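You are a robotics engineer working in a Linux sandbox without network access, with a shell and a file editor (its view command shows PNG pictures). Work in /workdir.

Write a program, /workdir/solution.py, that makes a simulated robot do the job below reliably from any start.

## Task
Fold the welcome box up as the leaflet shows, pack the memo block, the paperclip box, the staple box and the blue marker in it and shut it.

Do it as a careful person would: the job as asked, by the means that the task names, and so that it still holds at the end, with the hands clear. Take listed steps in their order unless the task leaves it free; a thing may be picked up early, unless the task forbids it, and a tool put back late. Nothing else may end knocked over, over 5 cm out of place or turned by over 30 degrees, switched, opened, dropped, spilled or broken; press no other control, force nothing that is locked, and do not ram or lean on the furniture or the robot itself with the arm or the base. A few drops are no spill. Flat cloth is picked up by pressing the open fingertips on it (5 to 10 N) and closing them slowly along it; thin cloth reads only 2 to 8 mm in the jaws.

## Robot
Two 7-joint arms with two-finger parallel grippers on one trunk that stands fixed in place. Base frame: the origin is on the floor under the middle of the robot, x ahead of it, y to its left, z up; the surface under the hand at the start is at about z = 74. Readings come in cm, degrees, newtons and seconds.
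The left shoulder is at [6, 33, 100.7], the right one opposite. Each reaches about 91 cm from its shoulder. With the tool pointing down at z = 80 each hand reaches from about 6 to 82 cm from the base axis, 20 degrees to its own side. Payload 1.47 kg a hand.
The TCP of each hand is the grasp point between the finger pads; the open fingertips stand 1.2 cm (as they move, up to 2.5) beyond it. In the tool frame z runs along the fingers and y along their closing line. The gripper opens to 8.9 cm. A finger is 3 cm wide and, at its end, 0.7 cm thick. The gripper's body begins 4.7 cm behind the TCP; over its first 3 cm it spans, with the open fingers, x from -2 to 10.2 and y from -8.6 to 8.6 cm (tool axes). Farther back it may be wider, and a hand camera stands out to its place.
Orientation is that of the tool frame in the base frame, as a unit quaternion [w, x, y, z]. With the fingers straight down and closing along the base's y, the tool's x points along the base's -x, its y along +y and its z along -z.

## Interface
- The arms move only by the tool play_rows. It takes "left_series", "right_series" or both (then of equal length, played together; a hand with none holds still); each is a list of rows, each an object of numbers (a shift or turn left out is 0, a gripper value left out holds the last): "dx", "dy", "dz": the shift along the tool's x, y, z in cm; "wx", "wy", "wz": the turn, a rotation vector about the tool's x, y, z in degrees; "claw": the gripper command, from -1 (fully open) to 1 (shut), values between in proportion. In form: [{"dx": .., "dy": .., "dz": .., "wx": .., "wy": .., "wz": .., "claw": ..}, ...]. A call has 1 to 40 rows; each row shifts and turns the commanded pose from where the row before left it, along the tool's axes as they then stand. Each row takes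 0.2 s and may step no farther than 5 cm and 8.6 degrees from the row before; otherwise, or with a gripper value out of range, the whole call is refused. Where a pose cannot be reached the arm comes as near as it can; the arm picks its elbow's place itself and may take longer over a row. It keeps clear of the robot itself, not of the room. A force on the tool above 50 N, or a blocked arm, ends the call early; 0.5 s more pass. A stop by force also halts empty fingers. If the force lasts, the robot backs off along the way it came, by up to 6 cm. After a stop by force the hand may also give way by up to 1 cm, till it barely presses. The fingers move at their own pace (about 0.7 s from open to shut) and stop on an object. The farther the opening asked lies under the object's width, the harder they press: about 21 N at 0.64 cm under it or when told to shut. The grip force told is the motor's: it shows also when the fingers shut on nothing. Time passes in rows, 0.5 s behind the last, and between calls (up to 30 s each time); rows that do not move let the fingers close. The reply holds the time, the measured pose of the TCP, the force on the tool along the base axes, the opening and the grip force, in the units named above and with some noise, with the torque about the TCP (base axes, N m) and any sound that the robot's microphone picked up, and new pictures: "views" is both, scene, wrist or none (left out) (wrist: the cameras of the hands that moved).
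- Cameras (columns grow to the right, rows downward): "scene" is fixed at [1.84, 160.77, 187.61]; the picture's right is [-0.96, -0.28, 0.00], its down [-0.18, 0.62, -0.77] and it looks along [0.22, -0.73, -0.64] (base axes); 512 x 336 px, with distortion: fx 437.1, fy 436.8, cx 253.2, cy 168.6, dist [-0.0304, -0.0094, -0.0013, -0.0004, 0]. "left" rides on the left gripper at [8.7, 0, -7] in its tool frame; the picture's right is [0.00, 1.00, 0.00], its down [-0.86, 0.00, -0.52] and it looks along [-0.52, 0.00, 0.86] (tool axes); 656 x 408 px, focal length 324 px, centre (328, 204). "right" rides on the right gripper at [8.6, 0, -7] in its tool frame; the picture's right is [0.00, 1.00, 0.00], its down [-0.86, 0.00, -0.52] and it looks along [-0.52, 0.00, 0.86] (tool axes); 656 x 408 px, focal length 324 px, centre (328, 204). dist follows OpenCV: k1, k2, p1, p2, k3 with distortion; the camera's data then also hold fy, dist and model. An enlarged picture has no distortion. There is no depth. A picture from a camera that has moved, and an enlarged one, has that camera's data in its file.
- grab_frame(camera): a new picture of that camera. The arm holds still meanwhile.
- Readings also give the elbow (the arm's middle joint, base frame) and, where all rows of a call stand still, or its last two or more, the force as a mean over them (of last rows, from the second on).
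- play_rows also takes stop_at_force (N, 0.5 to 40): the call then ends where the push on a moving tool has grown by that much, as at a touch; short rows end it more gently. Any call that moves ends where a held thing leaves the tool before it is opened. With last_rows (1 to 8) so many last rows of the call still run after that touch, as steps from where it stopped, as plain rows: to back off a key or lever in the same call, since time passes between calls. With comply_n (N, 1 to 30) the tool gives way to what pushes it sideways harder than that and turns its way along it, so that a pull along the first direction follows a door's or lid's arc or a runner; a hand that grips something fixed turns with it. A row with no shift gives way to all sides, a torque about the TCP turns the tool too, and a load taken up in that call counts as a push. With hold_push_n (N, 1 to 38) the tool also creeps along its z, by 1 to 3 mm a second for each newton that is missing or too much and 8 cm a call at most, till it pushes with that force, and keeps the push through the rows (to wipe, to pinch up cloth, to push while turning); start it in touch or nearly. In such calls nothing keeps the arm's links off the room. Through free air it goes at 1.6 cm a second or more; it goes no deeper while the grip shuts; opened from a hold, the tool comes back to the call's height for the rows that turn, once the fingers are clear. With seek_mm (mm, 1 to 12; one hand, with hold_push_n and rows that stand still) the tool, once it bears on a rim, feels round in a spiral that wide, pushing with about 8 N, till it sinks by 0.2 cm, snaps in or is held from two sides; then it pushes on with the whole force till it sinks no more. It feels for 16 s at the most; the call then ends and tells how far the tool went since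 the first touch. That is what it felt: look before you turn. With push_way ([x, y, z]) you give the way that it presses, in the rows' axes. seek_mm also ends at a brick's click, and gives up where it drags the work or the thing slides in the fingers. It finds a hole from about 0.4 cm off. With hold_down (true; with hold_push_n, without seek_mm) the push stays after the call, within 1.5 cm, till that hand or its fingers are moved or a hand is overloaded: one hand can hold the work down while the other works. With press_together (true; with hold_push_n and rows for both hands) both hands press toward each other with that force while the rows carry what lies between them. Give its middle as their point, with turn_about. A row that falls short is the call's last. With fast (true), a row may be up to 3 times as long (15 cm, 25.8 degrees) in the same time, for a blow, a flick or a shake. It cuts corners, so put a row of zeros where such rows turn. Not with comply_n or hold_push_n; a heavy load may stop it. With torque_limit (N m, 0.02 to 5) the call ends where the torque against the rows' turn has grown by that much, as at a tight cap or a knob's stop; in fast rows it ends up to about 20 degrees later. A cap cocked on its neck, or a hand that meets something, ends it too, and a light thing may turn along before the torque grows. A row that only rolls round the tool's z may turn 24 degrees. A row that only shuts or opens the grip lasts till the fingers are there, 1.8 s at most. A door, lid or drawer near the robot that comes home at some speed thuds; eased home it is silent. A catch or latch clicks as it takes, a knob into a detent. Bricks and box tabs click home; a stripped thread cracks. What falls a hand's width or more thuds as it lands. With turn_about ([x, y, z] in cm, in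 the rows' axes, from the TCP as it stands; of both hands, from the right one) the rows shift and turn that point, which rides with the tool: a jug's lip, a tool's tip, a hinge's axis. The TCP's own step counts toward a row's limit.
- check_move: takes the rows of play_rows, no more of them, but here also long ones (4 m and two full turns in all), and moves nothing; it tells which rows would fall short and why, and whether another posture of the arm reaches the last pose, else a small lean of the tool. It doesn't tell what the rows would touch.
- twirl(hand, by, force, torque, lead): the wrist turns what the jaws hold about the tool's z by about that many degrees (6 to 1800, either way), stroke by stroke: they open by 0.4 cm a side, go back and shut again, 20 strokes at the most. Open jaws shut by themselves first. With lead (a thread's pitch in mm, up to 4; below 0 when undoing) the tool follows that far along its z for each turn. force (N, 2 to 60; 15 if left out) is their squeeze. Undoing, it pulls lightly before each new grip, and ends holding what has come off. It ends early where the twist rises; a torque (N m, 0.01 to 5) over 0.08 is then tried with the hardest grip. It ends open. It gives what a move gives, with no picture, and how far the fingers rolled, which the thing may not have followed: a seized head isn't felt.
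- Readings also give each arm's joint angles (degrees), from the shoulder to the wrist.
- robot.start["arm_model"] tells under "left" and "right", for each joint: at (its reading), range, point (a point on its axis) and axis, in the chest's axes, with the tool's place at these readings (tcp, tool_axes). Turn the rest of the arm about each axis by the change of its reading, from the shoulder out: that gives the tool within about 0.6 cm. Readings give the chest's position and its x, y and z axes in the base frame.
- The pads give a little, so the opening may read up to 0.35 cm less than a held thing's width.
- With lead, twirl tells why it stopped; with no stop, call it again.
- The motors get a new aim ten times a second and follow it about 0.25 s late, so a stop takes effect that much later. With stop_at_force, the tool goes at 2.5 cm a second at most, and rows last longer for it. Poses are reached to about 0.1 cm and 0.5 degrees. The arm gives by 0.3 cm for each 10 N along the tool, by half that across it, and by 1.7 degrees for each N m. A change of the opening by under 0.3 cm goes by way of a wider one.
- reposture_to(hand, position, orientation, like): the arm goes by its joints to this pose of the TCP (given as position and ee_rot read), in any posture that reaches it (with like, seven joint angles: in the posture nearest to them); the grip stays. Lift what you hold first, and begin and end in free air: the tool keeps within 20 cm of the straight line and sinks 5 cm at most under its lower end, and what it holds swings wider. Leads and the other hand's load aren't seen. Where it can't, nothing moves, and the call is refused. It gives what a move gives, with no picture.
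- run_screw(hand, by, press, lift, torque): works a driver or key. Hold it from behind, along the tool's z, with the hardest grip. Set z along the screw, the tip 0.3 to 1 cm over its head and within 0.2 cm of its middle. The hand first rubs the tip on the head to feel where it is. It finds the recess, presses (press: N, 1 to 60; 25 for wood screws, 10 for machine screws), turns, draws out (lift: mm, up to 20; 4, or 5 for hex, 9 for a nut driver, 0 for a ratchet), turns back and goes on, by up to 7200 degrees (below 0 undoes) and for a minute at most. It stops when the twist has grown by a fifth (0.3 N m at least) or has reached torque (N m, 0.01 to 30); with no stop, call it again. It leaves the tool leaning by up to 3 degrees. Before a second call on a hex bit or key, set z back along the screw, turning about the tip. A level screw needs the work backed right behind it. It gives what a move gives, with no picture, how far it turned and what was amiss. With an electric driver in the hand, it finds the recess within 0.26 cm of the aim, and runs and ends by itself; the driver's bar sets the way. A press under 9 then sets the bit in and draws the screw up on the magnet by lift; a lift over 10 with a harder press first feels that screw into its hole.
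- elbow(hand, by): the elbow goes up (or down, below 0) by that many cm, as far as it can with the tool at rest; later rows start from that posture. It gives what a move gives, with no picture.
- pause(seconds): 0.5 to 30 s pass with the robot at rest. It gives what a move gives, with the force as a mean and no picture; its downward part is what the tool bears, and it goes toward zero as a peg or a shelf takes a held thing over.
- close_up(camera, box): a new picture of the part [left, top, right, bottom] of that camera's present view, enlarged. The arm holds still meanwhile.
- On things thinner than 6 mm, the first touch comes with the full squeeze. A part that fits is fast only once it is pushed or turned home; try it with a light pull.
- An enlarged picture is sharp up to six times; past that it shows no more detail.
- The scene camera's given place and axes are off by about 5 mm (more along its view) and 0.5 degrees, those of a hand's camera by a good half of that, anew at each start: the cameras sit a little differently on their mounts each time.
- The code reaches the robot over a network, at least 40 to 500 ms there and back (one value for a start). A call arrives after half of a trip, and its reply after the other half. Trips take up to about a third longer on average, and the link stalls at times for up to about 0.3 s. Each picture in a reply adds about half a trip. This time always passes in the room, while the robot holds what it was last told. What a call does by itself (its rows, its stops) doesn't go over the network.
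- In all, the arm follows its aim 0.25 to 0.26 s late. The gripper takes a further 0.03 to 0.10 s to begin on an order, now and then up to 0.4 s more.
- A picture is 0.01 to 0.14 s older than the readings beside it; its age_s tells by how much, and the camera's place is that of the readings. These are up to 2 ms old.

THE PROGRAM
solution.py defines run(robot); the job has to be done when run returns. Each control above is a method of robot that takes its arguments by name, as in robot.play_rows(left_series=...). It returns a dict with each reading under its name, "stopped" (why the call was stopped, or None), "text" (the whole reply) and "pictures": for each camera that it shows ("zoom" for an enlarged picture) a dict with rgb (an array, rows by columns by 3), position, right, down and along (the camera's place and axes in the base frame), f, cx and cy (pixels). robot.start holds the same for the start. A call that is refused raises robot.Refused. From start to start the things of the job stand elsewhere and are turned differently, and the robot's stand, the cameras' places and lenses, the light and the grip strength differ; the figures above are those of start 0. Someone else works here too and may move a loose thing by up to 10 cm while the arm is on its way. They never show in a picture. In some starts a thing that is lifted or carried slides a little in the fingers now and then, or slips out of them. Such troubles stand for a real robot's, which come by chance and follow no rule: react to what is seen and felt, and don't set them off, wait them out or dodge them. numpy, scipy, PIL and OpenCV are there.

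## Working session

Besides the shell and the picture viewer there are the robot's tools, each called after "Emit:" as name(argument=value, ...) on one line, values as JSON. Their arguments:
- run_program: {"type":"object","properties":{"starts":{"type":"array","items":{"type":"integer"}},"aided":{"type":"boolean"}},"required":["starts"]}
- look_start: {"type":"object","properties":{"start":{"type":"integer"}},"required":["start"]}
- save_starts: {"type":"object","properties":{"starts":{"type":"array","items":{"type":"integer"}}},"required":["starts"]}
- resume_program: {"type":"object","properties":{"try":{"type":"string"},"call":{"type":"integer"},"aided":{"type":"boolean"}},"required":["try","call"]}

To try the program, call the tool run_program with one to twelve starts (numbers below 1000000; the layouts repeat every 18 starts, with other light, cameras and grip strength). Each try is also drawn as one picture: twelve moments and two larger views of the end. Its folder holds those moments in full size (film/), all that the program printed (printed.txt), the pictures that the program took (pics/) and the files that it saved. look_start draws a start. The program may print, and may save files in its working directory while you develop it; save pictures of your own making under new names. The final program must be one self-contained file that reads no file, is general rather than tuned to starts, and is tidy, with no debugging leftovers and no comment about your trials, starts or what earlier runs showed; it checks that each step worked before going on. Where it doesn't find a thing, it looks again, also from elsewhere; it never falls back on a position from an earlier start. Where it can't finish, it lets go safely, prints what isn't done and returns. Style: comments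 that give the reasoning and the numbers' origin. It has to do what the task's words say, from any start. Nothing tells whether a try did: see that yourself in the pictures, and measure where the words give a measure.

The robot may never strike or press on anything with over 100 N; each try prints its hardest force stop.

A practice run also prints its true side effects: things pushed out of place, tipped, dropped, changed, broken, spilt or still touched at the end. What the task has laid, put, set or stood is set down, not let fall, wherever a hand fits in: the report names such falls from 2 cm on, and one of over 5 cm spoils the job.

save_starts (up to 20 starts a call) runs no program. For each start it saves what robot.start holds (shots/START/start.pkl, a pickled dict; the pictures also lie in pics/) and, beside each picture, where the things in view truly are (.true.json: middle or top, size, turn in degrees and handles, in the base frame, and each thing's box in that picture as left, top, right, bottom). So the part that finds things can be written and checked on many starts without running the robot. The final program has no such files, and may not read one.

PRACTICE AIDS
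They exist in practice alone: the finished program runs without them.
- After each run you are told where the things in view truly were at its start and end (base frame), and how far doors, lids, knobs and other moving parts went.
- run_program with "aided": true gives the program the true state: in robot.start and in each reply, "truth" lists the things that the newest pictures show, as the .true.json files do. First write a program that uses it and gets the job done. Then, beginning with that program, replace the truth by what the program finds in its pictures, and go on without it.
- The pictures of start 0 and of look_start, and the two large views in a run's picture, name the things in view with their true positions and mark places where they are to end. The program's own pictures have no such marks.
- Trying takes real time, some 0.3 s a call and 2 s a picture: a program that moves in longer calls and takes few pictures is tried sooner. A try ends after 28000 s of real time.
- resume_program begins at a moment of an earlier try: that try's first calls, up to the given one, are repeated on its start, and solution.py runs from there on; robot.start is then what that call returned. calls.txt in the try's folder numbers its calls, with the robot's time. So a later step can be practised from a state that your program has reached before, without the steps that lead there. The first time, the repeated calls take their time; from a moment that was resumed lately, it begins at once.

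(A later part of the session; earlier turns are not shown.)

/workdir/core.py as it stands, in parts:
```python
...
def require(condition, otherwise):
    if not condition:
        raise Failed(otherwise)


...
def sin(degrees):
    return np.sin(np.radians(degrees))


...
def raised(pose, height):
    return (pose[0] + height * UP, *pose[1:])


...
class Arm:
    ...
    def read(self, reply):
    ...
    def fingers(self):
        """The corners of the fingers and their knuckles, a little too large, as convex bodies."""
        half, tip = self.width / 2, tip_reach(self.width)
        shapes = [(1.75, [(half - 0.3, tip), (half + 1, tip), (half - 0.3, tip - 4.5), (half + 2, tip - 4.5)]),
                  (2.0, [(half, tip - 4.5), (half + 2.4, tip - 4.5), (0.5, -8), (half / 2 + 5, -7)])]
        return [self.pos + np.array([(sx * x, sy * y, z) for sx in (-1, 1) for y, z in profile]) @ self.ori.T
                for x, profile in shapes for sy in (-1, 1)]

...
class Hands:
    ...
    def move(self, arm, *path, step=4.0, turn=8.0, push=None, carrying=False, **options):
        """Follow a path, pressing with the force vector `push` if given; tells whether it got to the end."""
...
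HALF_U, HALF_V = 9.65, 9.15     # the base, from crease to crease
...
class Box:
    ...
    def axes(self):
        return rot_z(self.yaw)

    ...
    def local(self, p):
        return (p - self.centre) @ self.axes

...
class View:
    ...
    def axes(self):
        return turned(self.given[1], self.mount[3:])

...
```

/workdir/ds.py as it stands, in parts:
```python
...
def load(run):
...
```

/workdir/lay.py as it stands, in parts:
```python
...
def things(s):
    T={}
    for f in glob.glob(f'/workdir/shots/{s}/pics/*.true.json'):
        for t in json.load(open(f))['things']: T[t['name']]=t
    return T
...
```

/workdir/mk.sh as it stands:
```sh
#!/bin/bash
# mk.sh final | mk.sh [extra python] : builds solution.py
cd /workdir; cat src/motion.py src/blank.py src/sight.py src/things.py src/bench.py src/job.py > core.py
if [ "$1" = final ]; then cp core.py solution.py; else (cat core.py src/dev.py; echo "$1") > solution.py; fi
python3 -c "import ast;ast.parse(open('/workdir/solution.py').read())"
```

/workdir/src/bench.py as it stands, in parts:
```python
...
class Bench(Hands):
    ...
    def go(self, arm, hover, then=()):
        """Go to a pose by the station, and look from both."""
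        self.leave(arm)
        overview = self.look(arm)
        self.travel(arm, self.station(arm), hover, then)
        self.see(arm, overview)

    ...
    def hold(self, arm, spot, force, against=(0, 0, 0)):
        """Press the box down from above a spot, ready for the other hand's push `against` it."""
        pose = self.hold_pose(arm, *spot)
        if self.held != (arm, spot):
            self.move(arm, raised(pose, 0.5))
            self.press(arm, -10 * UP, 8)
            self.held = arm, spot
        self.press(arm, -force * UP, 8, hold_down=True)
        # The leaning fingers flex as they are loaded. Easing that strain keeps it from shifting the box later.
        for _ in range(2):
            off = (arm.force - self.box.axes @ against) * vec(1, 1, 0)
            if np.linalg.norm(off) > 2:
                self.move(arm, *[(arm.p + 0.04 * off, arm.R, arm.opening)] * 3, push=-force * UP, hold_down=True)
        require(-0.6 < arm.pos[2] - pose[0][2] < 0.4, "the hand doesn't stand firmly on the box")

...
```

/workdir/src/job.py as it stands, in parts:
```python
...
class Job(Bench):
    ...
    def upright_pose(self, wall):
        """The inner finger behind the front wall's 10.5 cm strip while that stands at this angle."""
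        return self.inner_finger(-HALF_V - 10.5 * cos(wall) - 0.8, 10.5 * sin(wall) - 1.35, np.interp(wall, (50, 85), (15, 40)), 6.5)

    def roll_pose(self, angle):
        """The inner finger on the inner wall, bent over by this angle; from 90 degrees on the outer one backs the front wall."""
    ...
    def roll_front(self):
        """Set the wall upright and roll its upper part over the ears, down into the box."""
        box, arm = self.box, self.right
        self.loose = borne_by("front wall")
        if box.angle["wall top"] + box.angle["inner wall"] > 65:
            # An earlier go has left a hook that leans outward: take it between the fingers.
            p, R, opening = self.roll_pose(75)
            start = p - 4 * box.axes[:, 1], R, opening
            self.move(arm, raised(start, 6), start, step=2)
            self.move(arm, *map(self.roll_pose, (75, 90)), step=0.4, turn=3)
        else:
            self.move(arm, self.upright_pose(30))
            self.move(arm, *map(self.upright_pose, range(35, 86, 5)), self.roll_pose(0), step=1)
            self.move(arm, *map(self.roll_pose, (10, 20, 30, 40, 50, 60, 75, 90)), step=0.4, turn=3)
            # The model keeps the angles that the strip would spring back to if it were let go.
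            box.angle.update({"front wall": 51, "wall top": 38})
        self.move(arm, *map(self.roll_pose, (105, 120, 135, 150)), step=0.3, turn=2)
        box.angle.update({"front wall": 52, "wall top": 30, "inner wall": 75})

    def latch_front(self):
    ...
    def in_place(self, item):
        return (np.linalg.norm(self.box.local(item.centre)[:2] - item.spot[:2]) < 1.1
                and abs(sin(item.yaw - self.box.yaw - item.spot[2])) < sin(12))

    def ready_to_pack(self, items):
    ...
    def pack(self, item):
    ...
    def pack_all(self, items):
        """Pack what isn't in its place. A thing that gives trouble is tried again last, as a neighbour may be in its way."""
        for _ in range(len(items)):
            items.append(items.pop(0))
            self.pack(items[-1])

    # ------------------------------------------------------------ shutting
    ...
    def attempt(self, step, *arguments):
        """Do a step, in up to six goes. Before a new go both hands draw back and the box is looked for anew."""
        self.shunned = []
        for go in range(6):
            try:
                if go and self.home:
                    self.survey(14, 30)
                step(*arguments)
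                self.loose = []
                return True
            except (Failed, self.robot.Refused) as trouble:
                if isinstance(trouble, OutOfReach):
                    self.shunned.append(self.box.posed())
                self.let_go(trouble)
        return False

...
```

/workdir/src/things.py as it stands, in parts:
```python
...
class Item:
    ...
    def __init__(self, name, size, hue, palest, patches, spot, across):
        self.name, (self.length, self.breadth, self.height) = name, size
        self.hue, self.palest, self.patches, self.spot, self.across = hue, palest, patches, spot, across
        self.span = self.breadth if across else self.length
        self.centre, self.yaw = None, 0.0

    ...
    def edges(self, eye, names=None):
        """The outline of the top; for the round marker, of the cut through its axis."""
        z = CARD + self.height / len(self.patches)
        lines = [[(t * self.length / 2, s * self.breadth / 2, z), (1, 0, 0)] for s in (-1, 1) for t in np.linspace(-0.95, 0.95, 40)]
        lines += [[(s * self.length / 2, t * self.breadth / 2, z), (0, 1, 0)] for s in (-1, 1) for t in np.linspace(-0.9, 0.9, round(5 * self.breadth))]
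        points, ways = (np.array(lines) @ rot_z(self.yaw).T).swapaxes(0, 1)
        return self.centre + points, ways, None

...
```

```bash
cd /workdir && cat > ed.py <<'E'
def sub(f,*pairs):
    s=open(f).read()
    for a,b in pairs:
        assert s.count(a)==1,(f,a,s.count(a)); s=s.replace(a,b)
    open(f,'w').write(s)
E
python3 - <<'E'
from ed import *
sub('src/job.py',
('''        if box.angle["wall top"] + box.angle["inner wall"] > 65:
            # An earlier go has left a hook that leans outward: take it between the fingers.
            p, R, opening = self.roll_pose(75)
            start = p - 4 * box.axes[:, 1], R, opening
            self.move(arm, raised(start, 6), start, step=2)
            self.move(arm, *map(self.roll_pose, (75, 90)), step=0.4, turn=3)
        else:
            self.move(arm, self.upright_pose(30))
            self.move(arm, *map(self.upright_pose, range(35, 86, 5)), self.roll_pose(0), step=1)
            self.move(arm, *map(self.roll_pose, (10, 20, 30, 40, 50, 60, 75, 90)), step=0.4, turn=3)
            # The model keeps the angles that the strip would spring back to if it were let go.
            box.angle.update({"front wall": 51, "wall top": 38})
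        self.move(arm, *map(self.roll_pose, (105, 120, 135, 150)), step=0.3, turn=2)
        box.angle.update({"front wall": 52, "wall top": 30, "inner wall": 75})
''','''        if box.angle["wall top"] > 15:
            # An earlier go has left a hook that leans outward, and lower than the straight strip.
            p, R, opening = self.roll_pose(60)
            self.move(arm, (p - 9 * box.axes[:, 1], R, opening), step=2)
            self.move(arm, *map(self.roll_pose, (60, 75, 90)), step=0.4, turn=3)
        else:
            self.move(arm, self.upright_pose(30))
            self.move(arm, *map(self.upright_pose, range(35, 86, 5)), self.roll_pose(0), step=1)
            self.move(arm, *map(self.roll_pose, (10, 20, 30, 40, 50, 60, 75, 90)), step=0.4, turn=3)
        # This is what the strip would spring back to if it were let go before it is latched.
        box.angle.update({"front wall": 52, "wall top": 45, "inner wall": 15})
        self.move(arm, *map(self.roll_pose, (105, 120, 135, 150)), step=0.3, turn=2)
'''),
('''        return (np.linalg.norm(self.box.local(item.centre)[:2] - item.spot[:2]) < 1.1
                and abs(sin(item.yaw - self.box.yaw - item.spot[2])) < sin(12))
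''','''        """Whether a thing lies in the box, clear of where the wings (from u = 8.5) and the flap (from v = -7.4) come down."""
        u, v, _ = self.box.local(item.edges(None)[0]).T
        return abs(u).max() < 8.3 and -7.2 < v.min() and v.max() < HALF_V
'''),
('''        """Pack what isn't in its place. A thing that gives trouble is tried again last, as a neighbour may be in its way."""
        for _ in range(len(items)):
            items.append(items.pop(0))
            self.pack(items[-1])
''','''        """Pack what isn't in the box. A thing that gave trouble twice comes last, as a neighbour may be in its way."""
        for item in sorted(items, key=lambda item: item.troubles // 2):
            item.troubles += 1
            self.pack(item)
            item.troubles -= 1
'''),
('in up to six goes','in up to eight goes'),('for go in range(6)','for go in range(8)'))
sub('src/things.py',('self.centre, self.yaw = None, 0.0','self.centre, self.yaw, self.troubles = None, 0.0, 0'))
sub('src/bench.py',('require(-0.6 < arm.pos[2]','require(-1 < arm.pos[2]'))
E
./mk.sh "HOOK=inject({6:'G1',16:'G2',1:'G2'})"; python3 - <<'E'
import pickle
s=pickle.load(open('/workdir/runs/056_start31/log.pkl','rb'))
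for e in s:
    for t in e['r'].get('truth') or []:
        if 'tray' in t['name']: print(t); raise SystemExit
E
```

```text
{'name': 'stationery tray', 'centre': [55.2, -32.7, 74.7], 'size': [17.0, 28.0, 1.4], 'yaw': 92.0, 'tilt': 0, 'foot_top_z': [74.0, 75.4]}
```

Emit:
run_program(starts=[60,70,55,54,57,58,61,63,64,66], aided=true)

```text
start 60: the program ran to its end; ended at 956 s after 568 calls; force stops 0; side effects: none; picture: runs/057_start60/film.png
truly, at the start (base frame, cm): welcome box middle [45.5, 6.1, 74.1], turned 15.0 degrees; memo block middle [51.8, -34.4, 75.3], turned -83.0 degrees; welcome box inside top [45.5, 6.2, 74.3], turned 15.0 degrees; paperclip box middle [54.1, -24.9, 75.4], turned -167.0 degrees; staple box middle [46.7, -26.6, 75.3], turned -174.0 degrees; blue marker middle [53.6, -43.0, 75.3], turned 102.0 degrees; welcome box front wall middle [48.6, -5.3, 74.1], turned to -0.0 degrees (shut 90.0, open 0.0); welcome box right front ear middle [60.4, -2.1, 74.1], turned to -0.0 degrees (shut 90.0, open 0.0); welcome box wall top middle [49.3, -8.0, 74.1], turned to -0.0 degrees (shut 90.0, open 0.0); welcome box right side middle [57.3, 9.2, 74.1], turned to 0.0 degrees (shut 90.0, open 0.0); welcome box leaflet middle [74.7, -1.5, 87.3], turned -87.0 degrees; welcome box inner wall middle [50.0, -10.8, 74.1], turned to -0.0 degrees (shut 90.0, open 0.0); blue marker cap middle [48.9, -43.9, 75.3], turned 102.0 degrees; welcome box left front ear middle [36.8, -8.4, 74.1], turned to -0.0 degrees (shut 90.0, open 0.0); welcome box left side middle [33.7, 2.9, 74.1], turned to 0.0 degrees (shut 90.0, open 0.0); welcome box back wall middle [42.5, 17.4, 74.1], turned to -0.0 degrees (shut 90.0, open 0.0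)
truly, at the end (base frame, cm): welcome box wall top middle [43.6, 12.8, 79.2], turned to 91.7 degrees (shut 90.0, open 0.0); welcome box lid flap middle [43.5, 13.6, 77.4], turned to 87.9 degrees (shut 90.0, open 0.0); welcome box front wall middle [43.7, 12.5, 76.7], turned to 89.4 degrees (shut 90.0, open 0.0); welcome box lid middle [41.7, 22.2, 79.4], turned to 91.7 degrees (shut 90.0, open 0.0); welcome box back wall middle [40.0, 30.6, 76.7], turned to 87.5 degrees (shut 90.0, open 0.0); welcome box left lid wing middle [32.9, 20.0, 77.4], turned to 92.8 degrees (shut 90.0, open 0.0); welcome box left side middle [32.4, 19.6, 76.7], turned to 89.9 degrees (shut 90.0, open 0.0); welcome box right side middle [51.3, 23.4, 76.7], turned to 90.2 degrees (shut 90.0, open 0.0); welcome box leaflet middle [74.7, -1.5, 87.3], turned -87.0 degrees
truly, parts that move: welcome box front wall turns from 90 (shut) to 0 (open) degrees: -0 at the start, -0 to 90.7 on the way, 89.4 at the end; welcome box right front ear turns from 90 (shut) to 0 (open) degrees: -0 at the start, -43.4 to 159.5 on the way, 89.6 at the end; welcome box wall top turns from 90 (shut) to 0 (open) degrees: -0 at the start, -0 to 98.2 on the way, 91.7 at the end; welcome box right side turns from 90 (shut) to 0 (open) degrees: 0 at the start, 0 to 150.5 on the way, 90.2 at the end; welcome box inner wall turns from 90 (shut) to 0 (open) degrees: -0 at the start, -0 to 108.9 on the way, 87.4 at the end; welcome box left front ear turns from 90 (shut) to 0 (open) degrees: -0 at the start, -29.2 to 160.2 on the way, 89.6 at the end; welcome box left side turns from 90 (shut) to 0 (open) degrees: 0 at the start, 0 to 147.1 on the way, 89.9 at the end; welcome box back wall turns from 90 (shut) to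 0 (open) degrees: -0 at the start, -0.1 to 90.7 on the way, 87.5 at the end
Trouble: injected.
Trouble: the far wing stands at only 85 degrees.
done

start 70: the program ran to its end; ended at 1022 s after 555 calls; force stops 0; side effects: none; picture: runs/057_start70/film.png
truly, at the start (base frame, cm): welcome box middle [51.0, 27.8, 74.1], turned 1.0 degrees; memo block middle [44.6, -19.8, 75.3], turned -98.0 degrees; welcome box inside top [51.0, 28.0, 74.3], turned 1.0 degrees; paperclip box middle [49.4, -11.2, 75.4], turned 178.0 degrees; staple box middle [41.7, -10.9, 75.3], turned 171.0 degrees; blue marker middle [44.1, -28.5, 75.3], turned 86.0 degrees; stationery tray middle [44.7, -19.3, 74.7], turned 174.0 degrees; blue marker cap middle [39.3, -28.2, 75.3], turned 87.0 degrees; welcome box left side middle [38.8, 27.7, 74.1], turned to 0.0 degrees (shut 90.0, open 0.0); welcome box left front ear middle [39.0, 15.9, 74.1], turned to -0.0 degrees (shut 90.0, open 0.0); welcome box front wall middle [51.2, 16.1, 74.1], turned to -0.0 degrees (shut 90.0, open 0.0); welcome box wall top middle [51.2, 13.2, 74.1], turned to -0.0 degrees (shut 90.0, open 0.0); welcome box inner wall middle [51.2, 10.4, 74.1], turned to -0.0 degrees (shut 90.0, open 0.0); welcome box left back ear middle [38.7, 39.4, 74.1], turned to 0.0 degrees (shut 90.0, open 0.0); welcome box back wall middle [50.9, 39.6, 74.1], turned to -0.0 degrees (shut 90.0, open 0.0); blue plug middle [63.3, -32.8, 74.6], turned 0.0 degrees
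truly, at the end (base frame, cm): welcome box wall top middle [46.6, 9.1, 79.3], turned to 82.9 degrees (shut 90.0, open 0.0); welcome box lid flap middle [46.6, 9.9, 77.3], turned to 87.8 degrees (shut 90.0, open 0.0); welcome box front wall middle [46.6, 8.8, 76.7], turned to 89.5 degrees (shut 90.0, open 0.0); welcome box inner wall middle [46.6, 9.5, 76.8], turned to 96.3 degrees (shut 90.0, open 0.0); welcome box lid middle [46.5, 18.7, 79.3], turned to 91.9 degrees (shut 90.0, open 0.0); welcome box back wall middle [46.3, 27.2, 76.7], turned to 87.5 degrees (shut 90.0, open 0.0); welcome box left lid wing middle [37.5, 18.2, 77.4], turned to 97.2 degrees (shut 90.0, open 0.0); welcome box left side middle [36.8, 17.8, 76.7], turned to 89.9 degrees (shut 90.0, open 0.0); welcome box right side middle [56.1, 18.1, 76.7], turned to 90.2 degrees (shut 90.0, open 0.0); stationery tray middle [44.7, -19.3, 74.7], turned 174.0 degrees; welcome box leaflet middle [75.7, 22.3, 87.3], turned -90.0 degrees
truly, parts that move: welcome box left side turns from 90 (shut) to 0 (open) degrees: 0 at the start, 0 to 146.8 on the way, 89.9 at the end; welcome box left front ear turns from 90 (shut) to 0 (open) degrees: -0 at the start, -28 to 159.9 on the way, 89.6 at the end; welcome box front wall turns from 90 (shut) to 0 (open) degrees: -0 at the start, -0 to 90.8 on the way, 89.5 at the end; welcome box wall top turns from 90 (shut) to 0 (open) degrees: -0 at the start, -0 to 97.7 on the way, 82.9 at the end; welcome box inner wall turns from 90 (shut) to 0 (open) degrees: -0 at the start, -0 to 100.3 on the way, 96.3 at the end; welcome box left back ear turns from 90 (shut) to 0 (open) degrees: 0 at the start, -28 to 162 on the way, 89.5 at the end; welcome box back wall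 turns from 90 (shut) to 0 (open) degrees: -0 at the start, -0.3 to 90.8 on the way, 87.5 at the end; welcome box right side turns from 90 (shut) to 0 (open) degrees: 0 at the start, 0 to 155.2 on the way, 90.2 at the end
Trouble: injected.
done

start 55: the program ran to its end; ended at 1033 s after 580 calls; force stops 0; side effects: none; picture: runs/057_start55/film.png
truly, at the start (base frame, cm): welcome box middle [45.7, 18.2, 74.1], turned 3.0 degrees; memo block middle [55.0, -18.9, 75.3], turned -18.0 degrees; welcome box inside top [45.7, 18.4, 74.3], turned 3.0 degrees; paperclip box middle [47.4, -12.8, 75.4], turned -102.0 degrees; staple box middle [45.8, -20.2, 75.3], turned -109.0 degrees; blue marker middle [63.5, -20.9, 75.3], turned 166.0 degrees; stationery tray middle [54.5, -18.8, 74.7], turned -106.0 degrees; blue marker cap middle [62.3, -25.6, 75.3], turned 167.0 degrees; welcome box left side middle [33.5, 17.6, 74.1], turned to 0.0 degrees (shut 90.0, open 0.0); welcome box back wall middle [45.1, 29.9, 74.1], turned to -0.0 degrees (shut 90.0, open 0.0); blue plug middle [58.3, -37.8, 74.6], turned 0.0 degrees; welcome box left back ear middle [32.9, 29.3, 74.1], turned to 0.0 degrees (shut 90.0, open 0.0); welcome box front wall middle [46.3, 6.5, 74.1], turned to -0.0 degrees (shut 90.0, open 0.0); welcome box left front ear middle [34.1, 5.9, 74.1], turned to -0.0 degrees (shut 90.0, open 0.0); welcome box right side middle [57.9, 18.8, 74.1], turned to 0.0 degrees (shut 90.0, open 0.0); welcome box wall top middle [46.4, 3.6, 74.1], turned to -0.0 degrees (shut 90.0, open 0.0)
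truly, at the end (base frame, cm): welcome box wall top middle [44.6, 12.4, 79.3], turned to 89.8 degrees (shut 90.0, open 0.0); welcome box lid flap middle [44.4, 13.2, 77.7], turned to 88.9 degrees (shut 90.0, open 0.0); welcome box front wall middle [44.7, 12.1, 76.7], turned to 89.4 degrees (shut 90.0, open 0.0); welcome box inner wall middle [44.5, 12.8, 76.7], turned to 89.4 degrees (shut 90.0, open 0.0); welcome box lid middle [42.4, 21.7, 79.5], turned to 90.4 degrees (shut 90.0, open 0.0); welcome box back wall middle [40.5, 30.0, 76.7], turned to 87.6 degrees (shut 90.0, open 0.0); welcome box left lid wing middle [33.9, 19.3, 77.6], turned to 99.0 degrees (shut 90.0, open 0.0); welcome box left side middle [33.2, 18.8, 76.7], turned to 89.6 degrees (shut 90.0, open 0.0); welcome box right side middle [52.0, 23.2, 76.7], turned to 90.1 degrees (shut 90.0, open 0.0); stationery tray middle [54.5, -18.8, 74.7], turned -106.0 degrees; welcome box leaflet middle [72.0, 28.9, 87.3], turned -93.0 degrees
truly, parts that move: welcome box left side turns from 90 (shut) to 0 (open) degrees: 0 at the start, 0 to 146.8 on the way, 89.6 at the end; welcome box back wall turns from 90 (shut) to 0 (open) degrees: -0 at the start, -0 to 90.8 on the way, 87.6 at the end; welcome box left back ear turns from 90 (shut) to 0 (open) degrees: 0 at the start, -28 to 161.1 on the way, 91.6 at the end; welcome box front wall turns from 90 (shut) to 0 (open) degrees: -0 at the start, -0 to 90.7 on the way, 89.4 at the end; welcome box left front ear turns from 90 (shut) to 0 (open) degrees: -0 at the start, -28.1 to 160 on the way, 89.6 at the end; welcome box right side turns from 90 (shut) to 0 (open) degrees: 0 at the start, 0 to 154.4 on the way, 90.1 at the end; welcome box wall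 top turns from 90 (shut) to 0 (open) degrees: -0 at the start, -0 to 96.3 on the way, 89.8 at the end; welcome box inner wall turns from 90 (shut) to 0 (open) degrees: -0 at the start, -0 to 103.4 on the way, 89.4 at the end
Trouble: injected.
Trouble: the box isn't where it was.
done

start 54: the program ran to its end; ended at 1016 s after 508 calls; force stops 0; side effects: none; picture: runs/057_start54/film.png
truly, at the start (base frame, cm): welcome box middle [38.1, 29.9, 74.1], turned 23.0 degrees; memo block middle [45.4, -11.5, 75.3], turned -31.0 degrees; welcome box inside top [38.1, 30.0, 74.3], turned 23.0 degrees; paperclip box middle [39.4, -3.8, 75.4], turned -115.0 degrees; staple box middle [36.1, -10.7, 75.3], turned -122.0 degrees; blue marker middle [53.2, -15.4, 75.3], turned 153.0 degrees; blue plug middle [53.3, -32.8, 74.6], turned 0.0 degrees; black plug middle [57.2, -36.8, 74.6], turned 0.0 degrees; green plug middle [61.1, -34.6, 74.6], turned 0.0 degrees; yellow plug middle [49.4, -43.6, 74.6], turned 0.0 degrees; blue marker cap middle [51.0, -19.6, 75.3], turned 153.0 degrees; red plug middle [45.5, -41.8, 74.6], turned 0.0 degrees; stationery tray middle [44.9, -11.2, 74.7], turned -119.0 degrees; welcome box front wall middle [42.7, 19.1, 74.1], turned to -0.0 degrees (shut 90.0, open 0.0); welcome box wall top middle [43.8, 16.4, 74.1], turned to -0.0 degrees (shut 90.0, open 0.0); welcome box inner wall middle [45.0, 13.8, 74.1], turned to -0.0 degrees (shut 90.0, open 0.0)
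truly, at the end (base frame, cm): welcome box wall top middle [38.6, 18.1, 79.3], turned to 90.0 degrees (shut 90.0, open 0.0); welcome box lid flap middle [38.3, 18.8, 77.3], turned to 87.7 degrees (shut 90.0, open 0.0); welcome box front wall middle [38.7, 17.8, 76.7], turned to 89.4 degrees (shut 90.0, open 0.0); welcome box lid middle [34.9, 26.9, 79.3], turned to 92.0 degrees (shut 90.0, open 0.0); welcome box left side middle [26.3, 22.5, 76.7], turned to 89.6 degrees (shut 90.0, open 0.0); stationery tray middle [44.9, -11.2, 74.7], turned -119.0 degrees; welcome box right side middle [44.1, 29.9, 76.7], turned to 90.2 degrees (shut 90.0, open 0.0); welcome box back wall middle [31.6, 34.8, 76.7], turned to 87.6 degrees (shut 90.0, open 0.0)
truly, parts that move: welcome box front wall turns from 90 (shut) to 0 (open) degrees: -0 at the start, -0 to 90.8 on the way, 89.4 at the end; welcome box wall top turns from 90 (shut) to 0 (open) degrees: -0 at the start, -0 to 98.2 on the way, 90 at the end; welcome box inner wall turns from 90 (shut) to 0 (open) degrees: -0 at the start, -0 to 106.6 on the way, 89.2 at the end; welcome box left front ear turns from 90 (shut) to 0 (open) degrees: -0 at the start, -28 to 162.5 on the way, 89.6 at the end; welcome box right front ear turns from 90 (shut) to 0 (open) degrees: -0 at the start, -53.7 to 160 on the way, 89.6 at the end; welcome box left side turns from 90 (shut) to 0 (open) degrees: 0 at the start, 0 to 146.8 on the way, 89.6 at the end; welcome box right side turns from 90 (shut) to 0 (open) degrees: 0 at the start, 0 to 153.3 on the way, 90.2 at the end; welcome box back wall turns from 90 (shut) to 0 (open) degrees: -0 at the start, -0.1 to 90.9 on the way, 87.6 at the end
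done

start 57: the program ran to its end; ended at 895 s after 511 calls; force stops 0; side effects: none; picture: runs/057_start57/film.png
truly, at the start (base frame, cm): welcome box middle [40.0, 8.8, 74.1], turned 13.0 degrees; memo block middle [46.4, -31.4, 75.3], turned -114.0 degrees; welcome box inside top [40.0, 8.9, 74.3], turned 13.0 degrees; paperclip box middle [53.3, -24.5, 75.4], turned 162.0 degrees; staple box middle [46.1, -22.1, 75.3], turned 155.0 degrees; blue marker middle [43.5, -39.7, 75.3], turned 71.0 degrees; blue marker cap middle [39.0, -38.1, 75.3], turned 71.0 degrees; blue plug middle [53.3, -52.8, 74.6], turned 0.0 degrees; welcome box front wall middle [42.7, -2.7, 74.1], turned to -0.0 degrees (shut 90.0, open 0.0); welcome box left side middle [28.1, 6.0, 74.1], turned to 0.0 degrees (shut 90.0, open 0.0); stationery tray middle [46.6, -31.0, 74.7], turned 158.0 degrees; black plug middle [57.2, -56.8, 74.6], turned 0.0 degrees; red plug middle [45.5, -61.8, 74.6], turned 0.0 degrees; welcome box wall top middle [43.3, -5.5, 74.1], turned to -0.0 degrees (shut 90.0, open 0.0); welcome box left front ear middle [30.8, -5.4, 74.1], turned to -0.0 degrees (shut 90.0, open 0.0); green plug middle [61.1, -54.6, 74.6], turned 0.0 degrees
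truly, at the end (base frame, cm): welcome box wall top middle [37.7, 11.3, 79.2], turned to 91.2 degrees (shut 90.0, open 0.0); welcome box lid flap middle [37.6, 12.1, 77.4], turned to 88.0 degrees (shut 90.0, open 0.0); welcome box front wall middle [37.7, 10.9, 76.7], turned to 89.4 degrees (shut 90.0, open 0.0); welcome box inner wall middle [37.7, 11.6, 76.7], turned to 88.0 degrees (shut 90.0, open 0.0); welcome box lid middle [37.3, 20.8, 79.4], turned to 91.5 degrees (shut 90.0, open 0.0); welcome box left lid wing middle [28.4, 20.1, 77.4], turned to 97.4 degrees (shut 90.0, open 0.0); welcome box back wall middle [37.0, 29.4, 76.7], turned to 87.5 degrees (shut 90.0, open 0.0); welcome box right side middle [47.0, 20.4, 76.7], turned to 89.9 degrees (shut 90.0, open 0.0); welcome box left side middle [27.7, 19.8, 76.7], turned to 89.7 degrees (shut 90.0, open 0.0); welcome box leaflet middle [67.3, 15.6, 87.3], turned -89.0 degrees
truly, parts that move: welcome box front wall turns from 90 (shut) to 0 (open) degrees: -0 at the start, -0 to 90.6 on the way, 89.4 at the end; welcome box left side turns from 90 (shut) to 0 (open) degrees: 0 at the start, 0 to 148.3 on the way, 89.7 at the end; welcome box wall top turns from 90 (shut) to 0 (open) degrees: -0 at the start, -0 to 97.4 on the way, 91.2 at the end; welcome box left front ear turns from 90 (shut) to 0 (open) degrees: -0 at the start, -34.9 to 159.9 on the way, 89.6 at the end; welcome box inner wall turns from 90 (shut) to 0 (open) degrees: -0 at the start, -0 to 109.6 on the way, 88 at the end; welcome box right side turns from 90 (shut) to 0 (open) degrees: 0 at the start, 0 to 152.9 on the way, 89.9 at the end; welcome box back wall turns from 90 (shut) to 0 (open) degrees: -0 at the start, -0 to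 90.9 on the way, 87.5 at the end; welcome box right front ear turns from 90 (shut) to 0 (open) degrees: -0 at the start, -52.6 to 161.2 on the way, 89.6 at the end
done

start 58: the program ran to its end; ended at 954 s after 533 calls; force stops 1, the hardest at 50 N; side effects: none; picture: runs/057_start58/film.png
truly, at the start (base frame, cm): welcome box middle [45.8, 22.1, 74.1], turned 10.0 degrees; memo block middle [57.9, -16.5, 75.3], turned -82.0 degrees; welcome box inside top [45.8, 22.2, 74.3], turned 10.0 degrees; paperclip box middle [60.1, -7.0, 75.4], turned -166.0 degrees; staple box middle [52.7, -8.8, 75.3], turned -173.0 degrees; blue marker middle [59.8, -25.1, 75.3], turned 102.0 degrees; welcome box front wall middle [47.8, 10.5, 74.1], turned to -0.0 degrees (shut 90.0, open 0.0); welcome box wall top middle [48.3, 7.7, 74.1], turned to -0.0 degrees (shut 90.0, open 0.0); welcome box left front ear middle [35.8, 8.4, 74.1], turned to -0.0 degrees (shut 90.0, open 0.0); welcome box left side middle [33.8, 20.0, 74.1], turned to 0.0 degrees (shut 90.0, open 0.0); blue marker cap middle [55.1, -26.1, 75.3], turned 102.0 degrees; welcome box inner wall middle [48.8, 4.9, 74.1], turned to -0.0 degrees (shut 90.0, open 0.0); stationery tray middle [57.8, -16.0, 74.7], turned -170.0 degrees; welcome box right front ear middle [59.8, 12.5, 74.1], turned to -0.0 degrees (shut 90.0, open 0.0); welcome box right side middle [57.9, 24.1, 74.1], turned to 0.0 degrees (shut 90.0, open 0.0); welcome box back wall middle [43.8, 33.6, 74.1], turned to -0.0 degrees (shut 90.0, open 0.0)
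truly, at the end (base frame, cm): welcome box wall top middle [45.9, 11.4, 79.2], turned to 91.2 degrees (shut 90.0, open 0.0); welcome box lid flap middle [45.7, 12.2, 77.3], turned to 87.8 degrees (shut 90.0, open 0.0); welcome box front wall middle [46.0, 11.1, 76.7], turned to 89.4 degrees (shut 90.0, open 0.0); welcome box inner wall middle [45.8, 11.8, 76.7], turned to 88.0 degrees (shut 90.0, open 0.0); welcome box lid middle [43.3, 20.7, 79.4], turned to 91.8 degrees (shut 90.0, open 0.0); welcome box back wall middle [41.0, 28.9, 76.7], turned to 87.5 degrees (shut 90.0, open 0.0); welcome box left side middle [34.2, 17.3, 76.7], turned to 89.6 degrees (shut 90.0, open 0.0); stationery tray middle [57.8, -16.0, 74.7], turned -170.0 degrees; welcome box right side middle [52.8, 22.6, 76.7], turned to 89.9 degrees (shut 90.0, open 0.0); welcome box leaflet middle [73.3, 28.4, 87.3], turned -87.0 degrees
truly, parts that move: welcome box front wall turns from 90 (shut) to 0 (open) degrees: -0 at the start, -0 to 90.6 on the way, 89.4 at the end; welcome box wall top turns from 90 (shut) to 0 (open) degrees: -0 at the start, -0 to 97.5 on the way, 91.2 at the end; welcome box left front ear turns from 90 (shut) to 0 (open) degrees: -0 at the start, -30.3 to 159.9 on the way, 89.6 at the end; welcome box left side turns from 90 (shut) to 0 (open) degrees: 0 at the start, 0 to 147.3 on the way, 89.6 at the end; welcome box inner wall turns from 90 (shut) to 0 (open) degrees: -0 at the start, -0 to 109.1 on the way, 88 at the end; welcome box right front ear turns from 90 (shut) to 0 (open) degrees: -0 at the start, -56.8 to 161.1 on the way, 89.6 at the end; welcome box right side turns from 90 (shut) to 0 (open) degrees: 0 at the start, 0 to 154.2 on the way, 89.9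 at the end; welcome box back wall turns from 90 (shut) to 0 (open) degrees: -0 at the start, -0 to 90.7 on the way, 87.5 at the end
Trouble: the right arm was stopped.
done

start 61: the program ran to its end; ended at 1137 s after 607 calls; force stops 0; side effects: pack tray was pushed out of place; picture: runs/057_start61/film.png
truly, at the start (base frame, cm): welcome box middle [49.1, 7.3, 74.1], turned 17.0 degrees; memo block middle [44.2, -32.7, 75.3], turned -52.0 degrees; welcome box inside top [49.1, 7.5, 74.3], turned 17.0 degrees; paperclip box middle [41.3, -23.3, 75.4], turned -136.0 degrees; staple box middle [35.8, -28.6, 75.3], turned -143.0 degrees; blue marker middle [50.1, -39.1, 75.3], turned 132.0 degrees; blue marker cap middle [46.6, -42.3, 75.3], turned 133.0 degrees; welcome box left side middle [37.4, 3.9, 74.1], turned to 0.0 degrees (shut 90.0, open 0.0); stationery tray middle [43.9, -32.3, 74.7], turned -140.0 degrees; welcome box back wall middle [45.8, 18.6, 74.1], turned to -0.0 degrees (shut 90.0, open 0.0); welcome box left back ear middle [34.1, 15.1, 74.1], turned to 0.0 degrees (shut 90.0, open 0.0); welcome box front wall middle [52.5, -3.9, 74.1], turned to -0.0 degrees (shut 90.0, open 0.0); welcome box right side middle [60.8, 10.8, 74.1], turned to 0.0 degrees (shut 90.0, open 0.0); welcome box left front ear middle [40.8, -7.4, 74.1], turned to -0.0 degrees (shut 90.0, open 0.0); welcome box wall top middle [53.3, -6.7, 74.1], turned to -0.0 degrees (shut 90.0, open 0.0); blue plug middle [58.3, -52.8, 74.6], turned 0.0 degrees
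truly, at the end (base frame, cm): welcome box middle [45.9, 19.1, 74.1], turned 7.0 degrees; welcome box inside top [45.9, 19.3, 74.3], turned 7.0 degrees; blue marker middle [45.2, 24.0, 76.7], turned 98.0 degrees; welcome box lid flap middle [42.5, 45.7, 88.9], turned to 75.4 degrees (shut 90.0, open 0.0); welcome box right lid wing middle [52.2, 39.7, 83.8], turned to 99.7 degrees (shut 90.0, open 0.0); welcome box lid middle [43.3, 39.4, 82.0], turned to -1.0 degrees (shut 90.0, open 0.0); welcome box left lid wing middle [34.5, 37.4, 83.9], turned to 97.4 degrees (shut 90.0, open 0.0); welcome box wall top middle [47.0, 10.3, 79.2], turned to 91.9 degrees (shut 90.0, open 0.0); stationery tray middle [47.3, 11.8, 79.8], turned 8.0 degrees; welcome box front wall middle [47.1, 10.0, 76.7], turned to 89.5 degrees (shut 90.0, open 0.0); welcome box back wall middle [44.5, 30.3, 75.6], turned to 35.6 degrees (shut 90.0, open 0.0); welcome box left side middle [36.3, 17.9, 76.7], turned to 90.0 degrees (shut 90.0, open 0.0); welcome box right back ear middle [51.5, 28.7, 76.7], turned to 91.0 degrees (shut 90.0, open 0.0); welcome box left back ear middle [38.0, 26.9, 76.7], turned to 91.5 degrees (shut 90.0, open 0.0); welcome box right side middle [55.5, 20.3, 76.7], turned to 90.1 degrees (shut 90.0, open 0.0); welcome box leaflet middle [75.5, 7.2, 87.3], turned -81.0 degrees
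truly, parts that move: welcome box left side turns from 90 (shut) to 0 (open) degrees: 0 at the start, 0 to 148.7 on the way, 90 at the end; welcome box back wall turns from 90 (shut) to 0 (open) degrees: -0 at the start, -0.1 to 90.5 on the way, 35.6 at the end; welcome box left back ear turns from 90 (shut) to 0 (open) degrees: 0 at the start, -36.6 to 161.5 on the way, 91.5 at the end; welcome box front wall turns from 90 (shut) to 0 (open) degrees: -0 at the start, -0 to 90.6 on the way, 89.5 at the end; welcome box right side turns from 90 (shut) to 0 (open) degrees: 0 at the start, 0 to 155 on the way, 90.1 at the end; welcome box left front ear turns from 90 (shut) to 0 (open) degrees: -0 at the start, -36.6 to 161 on the way, 89.6 at the end; welcome box wall top turns from 90 (shut) to 0 (open) degrees: -0 at the start, -0 to 97 on the way, 91.9 at the end; welcome box right back ear turns from 90 (shut) to 0 (open) degrees: 0 at the start, -59.6 to 160.7 on the way, 91 at the end
Trouble: the fingers missed the paperclip box.
Trouble: the fingers missed the blue marker.
Trouble: the blue marker doesn't lie in its place.
Trouble: the memo block is nowhere to be seen.
Trouble: the memo block is nowhere to be seen.
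Trouble: the paperclip box is nowhere to be seen.
Trouble: the staple box isn't where it was.
Trouble: the staple box isn't where it was.
Not done: pack the four things

start 63: the program ran to its end; ended at 1001 s after 512 calls; force stops 0; side effects: none; picture: runs/057_start63/film.png
truly, at the start (base frame, cm): welcome box middle [39.0, 11.4, 74.1], turned 12.0 degrees; memo block middle [42.2, -28.1, 75.3], turned 38.0 degrees; welcome box inside top [39.0, 11.5, 74.3], turned 12.0 degrees; paperclip box middle [32.8, -30.9, 75.4], turned -46.0 degrees; staple box middle [38.1, -36.5, 75.3], turned -53.0 degrees; blue marker middle [48.6, -22.2, 75.3], turned -138.0 degrees; welcome box front wall middle [41.5, -0.1, 74.1], turned to -0.0 degrees (shut 90.0, open 0.0); welcome box right front ear middle [53.4, 2.4, 74.1], turned to -0.0 degrees (shut 90.0, open 0.0); welcome box wall top middle [42.1, -2.9, 74.1], turned to -0.0 degrees (shut 90.0, open 0.0); welcome box right side middle [51.0, 13.9, 74.1], turned to 0.0 degrees (shut 90.0, open 0.0); welcome box inner wall middle [42.7, -5.7, 74.1], turned to -0.0 degrees (shut 90.0, open 0.0); welcome box leaflet middle [69.2, 15.3, 87.3], turned -86.0 degrees; welcome box left front ear middle [29.6, -2.7, 74.1], turned to -0.0 degrees (shut 90.0, open 0.0); welcome box left side middle [27.1, 8.8, 74.1], turned to 0.0 degrees (shut 90.0, open 0.0); welcome box back wall middle [36.6, 22.8, 74.1], turned to -0.0 degrees (shut 90.0, open 0.0); welcome box right back ear middle [48.5, 25.3, 74.1], turned to 0.0 degrees (shut 90.0, open 0.0)
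truly, at the end (base frame, cm): welcome box middle [38.8, 21.8, 74.1], turned 5.0 degrees; welcome box wall top middle [39.6, 12.9, 79.2], turned to 90.8 degrees (shut 90.0, open 0.0); welcome box lid flap middle [39.5, 13.8, 77.2], turned to 87.5 degrees (shut 90.0, open 0.0); welcome box front wall middle [39.6, 12.6, 76.7], turned to 89.4 degrees (shut 90.0, open 0.0); welcome box inner wall middle [39.6, 13.3, 76.7], turned to 88.4 degrees (shut 90.0, open 0.0); welcome box lid middle [38.8, 22.5, 79.3], turned to 92.2 degrees (shut 90.0, open 0.0); welcome box left lid wing middle [29.9, 21.3, 77.3], turned to 96.9 degrees (shut 90.0, open 0.0); welcome box back wall middle [38.0, 31.0, 76.7], turned to 87.6 degrees (shut 90.0, open 0.0); welcome box right side middle [48.4, 22.6, 76.7], turned to 89.9 degrees (shut 90.0, open 0.0); welcome box left side middle [29.2, 20.9, 76.7], turned to 89.8 degrees (shut 90.0, open 0.0); welcome box leaflet middle [69.2, 15.3, 87.3], turned -86.0 degrees
truly, parts that move: welcome box front wall turns from 90 (shut) to 0 (open) degrees: -0 at the start, -0 to 90.8 on the way, 89.4 at the end; welcome box right front ear turns from 90 (shut) to 0 (open) degrees: -0 at the start, -48.3 to 160.2 on the way, 89.6 at the end; welcome box wall top turns from 90 (shut) to 0 (open) degrees: -0 at the start, -0 to 97.5 on the way, 90.8 at the end; welcome box right side turns from 90 (shut) to 0 (open) degrees: 0 at the start, 0 to 151.8 on the way, 89.9 at the end; welcome box inner wall turns from 90 (shut) to 0 (open) degrees: -0 at the start, -0 to 109.2 on the way, 88.4 at the end; welcome box left front ear turns from 90 (shut) to 0 (open) degrees: -0 at the start, -34.6 to 160 on the way, 89.6 at the end; welcome box left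 side turns from 90 (shut) to 0 (open) degrees: 0 at the start, 0 to 148.2 on the way, 89.8 at the end; welcome box back wall turns from 90 (shut) to 0 (open) degrees: -0 at the start, -0.1 to 90.8 on the way, 87.6 at the end
done

start 64: the program ran to its end; ended at 1024 s after 547 calls; force stops 0; side effects: none; picture: runs/057_start64/film.png
truly, at the start (base frame, cm): welcome box middle [40.9, 15.9, 74.1], turned -6.0 degrees; memo block middle [54.2, -22.8, 75.3], turned 159.0 degrees; welcome box inside top [40.9, 16.1, 74.3], turned -6.0 degrees; paperclip box middle [61.4, -29.3, 75.4], turned 75.0 degrees; staple box middle [63.5, -22.0, 75.3], turned 68.0 degrees; blue marker middle [45.8, -20.3, 75.3], turned -17.0 degrees; blue marker cap middle [47.2, -15.7, 75.3], turned -17.0 degrees; welcome box front wall middle [39.7, 4.2, 74.1], turned to -0.0 degrees (shut 90.0, open 0.0); welcome box left side middle [28.7, 17.1, 74.1], turned to 0.0 degrees (shut 90.0, open 0.0); stationery tray middle [54.7, -22.9, 74.7], turned 71.0 degrees; welcome box wall top middle [39.4, 1.4, 74.1], turned to -0.0 degrees (shut 90.0, open 0.0); welcome box left front ear middle [27.6, 5.4, 74.1], turned to -0.0 degrees (shut 90.0, open 0.0); welcome box inner wall middle [39.2, -1.4, 74.1], turned to -0.0 degrees (shut 90.0, open 0.0); welcome box back wall middle [42.0, 27.6, 74.1], turned to -0.0 degrees (shut 90.0, open 0.0); welcome box right side middle [53.0, 14.7, 74.1], turned to 0.0 degrees (shut 90.0, open 0.0); welcome box left back ear middle [29.9, 28.7, 74.1], turned to 0.0 degrees (shut 90.0, open 0.0)
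truly, at the end (base frame, cm): welcome box wall top middle [44.1, 12.8, 79.2], turned to 91.5 degrees (shut 90.0, open 0.0); welcome box lid flap middle [43.9, 13.6, 77.2], turned to 87.5 degrees (shut 90.0, open 0.0); welcome box front wall middle [44.1, 12.4, 76.7], turned to 89.4 degrees (shut 90.0, open 0.0); welcome box inner wall middle [44.0, 13.1, 76.7], turned to 87.7 degrees (shut 90.0, open 0.0); welcome box lid middle [42.2, 22.1, 79.3], turned to 92.2 degrees (shut 90.0, open 0.0); welcome box back wall middle [40.5, 30.5, 76.7], turned to 87.5 degrees (shut 90.0, open 0.0); welcome box left lid wing middle [33.6, 20.1, 77.3], turned to 99.2 degrees (shut 90.0, open 0.0); welcome box leaflet middle [67.3, 18.1, 87.3], turned -96.0 degrees; welcome box left side middle [32.9, 19.6, 76.7], turned to 89.8 degrees (shut 90.0, open 0.0); welcome box right side middle [51.8, 23.3, 76.7], turned to 91.3 degrees (shut 90.0, open 0.0); stationery tray middle [54.7, -22.9, 74.7], turned 71.0 degrees
truly, parts that move: welcome box front wall turns from 90 (shut) to 0 (open) degrees: -0 at the start, -0 to 90.8 on the way, 89.4 at the end; welcome box left side turns from 90 (shut) to 0 (open) degrees: 0 at the start, 0 to 146.8 on the way, 89.8 at the end; welcome box wall top turns from 90 (shut) to 0 (open) degrees: -0 at the start, -0 to 97.8 on the way, 91.5 at the end; welcome box left front ear turns from 90 (shut) to 0 (open) degrees: -0 at the start, -28 to 159.9 on the way, 89.6 at the end; welcome box inner wall turns from 90 (shut) to 0 (open) degrees: -0 at the start, -0 to 110.2 on the way, 87.7 at the end; welcome box back wall turns from 90 (shut) to 0 (open) degrees: -0 at the start, -0.1 to 90.7 on the way, 87.5 at the end; welcome box right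 side turns from 90 (shut) to 0 (open) degrees: 0 at the start, 0 to 156 on the way, 91.3 at the end; welcome box left back ear turns from 90 (shut) to 0 (open) degrees: 0 at the start, -28 to 160.1 on the way, 89.5 at the end
Trouble: the fingers missed the memo block.
done

start 66: the program ran to its end; ended at 770 s after 421 calls; force stops 0; side effects: none; picture: runs/057_start66/film.png
truly, at the start (base frame, cm): welcome box middle [48.9, 20.3, 74.1], turned -8.0 degrees; memo block middle [57.3, -15.0, 75.3], turned -172.0 degrees; welcome box inside top [48.9, 20.5, 74.3], turned -8.0 degrees; paperclip box middle [66.9, -17.1, 75.4], turned 104.0 degrees; staple box middle [65.0, -9.7, 75.3], turned 97.0 degrees; blue marker middle [48.8, -16.9, 75.3], turned 13.0 degrees; welcome box front wall middle [47.3, 8.7, 74.1], turned to -0.0 degrees (shut 90.0, open 0.0); welcome box wall top middle [47.0, 5.8, 74.1], turned to -0.0 degrees (shut 90.0, open 0.0); welcome box inner wall middle [46.6, 3.0, 74.1], turned to -0.0 degrees (shut 90.0, open 0.0); welcome box left front ear middle [35.2, 10.3, 74.1], turned to -0.0 degrees (shut 90.0, open 0.0); welcome box left side middle [36.8, 21.9, 74.1], turned to 0.0 degrees (shut 90.0, open 0.0); welcome box right front ear middle [59.4, 7.0, 74.1], turned to -0.0 degrees (shut 90.0, open 0.0); welcome box right side middle [61.0, 18.7, 74.1], turned to 0.0 degrees (shut 90.0, open 0.0); blue marker cap middle [47.8, -12.2, 75.3], turned 13.0 degrees; welcome box back wall middle [50.4, 31.9, 74.1], turned to -0.0 degrees (shut 90.0, open 0.0); welcome box left back ear middle [38.3, 33.5, 74.1], turned to 0.0 degrees (shut 90.0, open 0.0)
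truly, at the end (base frame, cm): welcome box middle [45.7, 21.4, 74.1], turned -1.0 degrees; welcome box inside top [45.7, 21.6, 74.3], turned -1.0 degrees; staple box middle [65.0, -9.7, 75.3], turned 97.0 degrees; blue marker middle [48.8, -16.9, 75.3], turned 13.0 degrees; welcome box left front ear middle [35.0, 10.0, 76.7], turned to -14.9 degrees (shut 90.0, open 0.0); welcome box inner wall middle [45.3, 4.0, 74.2], turned to -0.0 degrees (shut 90.0, open 0.0); welcome box wall top middle [45.4, 6.8, 74.2], turned to -0.0 degrees (shut 90.0, open 0.0); welcome box lid middle [46.3, 44.3, 74.2], turned to -0.0 degrees (shut 90.0, open 0.0); welcome box lid flap middle [46.5, 55.1, 74.1], turned to 0.0 degrees (shut 90.0, open 0.0); welcome box front wall middle [45.5, 9.7, 74.2], turned to 0.1 degrees (shut 90.0, open 0.0); welcome box right lid wing middle [57.5, 44.4, 74.2], turned to 0.1 degrees (shut 90.0, open 0.0); welcome box left lid wing middle [35.1, 44.9, 74.2], turned to 0.1 degrees (shut 90.0, open 0.0); welcome box right front ear middle [57.7, 9.4, 74.3], turned to 0.0 degrees (shut 90.0, open 0.0); welcome box left back ear middle [35.5, 33.2, 76.7], turned to -14.9 degrees (shut 90.0, open 0.0); welcome box back wall middle [46.0, 33.1, 74.2], turned to 0.0 degrees (shut 90.0, open 0.0); welcome box left side middle [36.0, 21.6, 76.7], turned to 87.9 degrees (shut 90.0, open 0.0)
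truly, parts that move: welcome box front wall turns from 90 (shut) to 0 (open) degrees: -0 at the start, -0 to 0.1 on the way, 0.1 at the end; welcome box wall top turns from 90 (shut) to 0 (open) degrees: -0 at the start, -0 to -0 on the way, -0 at the end; welcome box inner wall turns from 90 (shut) to 0 (open) degrees: -0 at the start, -0 to -0 on the way, -0 at the end; welcome box left front ear turns from 90 (shut) to 0 (open) degrees: -0 at the start, -31.8 to -0 on the way, -14.9 at the end; welcome box left side turns from 90 (shut) to 0 (open) degrees: 0 at the start, 0 to 147.6 on the way, 87.9 at the end; welcome box right front ear turns from 90 (shut) to 0 (open) degrees: -0 at the start, -0 to 0.1 on the way, 0 at the end; welcome box right side turns from 90 (shut) to 0 (open) degrees: 0 at the start, 0 to 3.1 on the way, 3.1 at the end; welcome box back wall turns from 90 (shut) to 0 (open) degrees: -0 at the start, -0.1 to 0.2 on the way, 0 at the end
Trouble: the far side stands at only 51 degrees.
Trouble: the far side stands at only 54 degrees.
Trouble: the far side stands at only 53 degrees.
Trouble: the far side stands at only 50 degrees.
Trouble: the far side stands at only 54 degrees.
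Trouble: the far side stands at only 53 degrees.
Trouble: the far side stands at only 51 degrees.
Trouble: the far side stands at only 52 degrees.
Not done: fold the side walls
```

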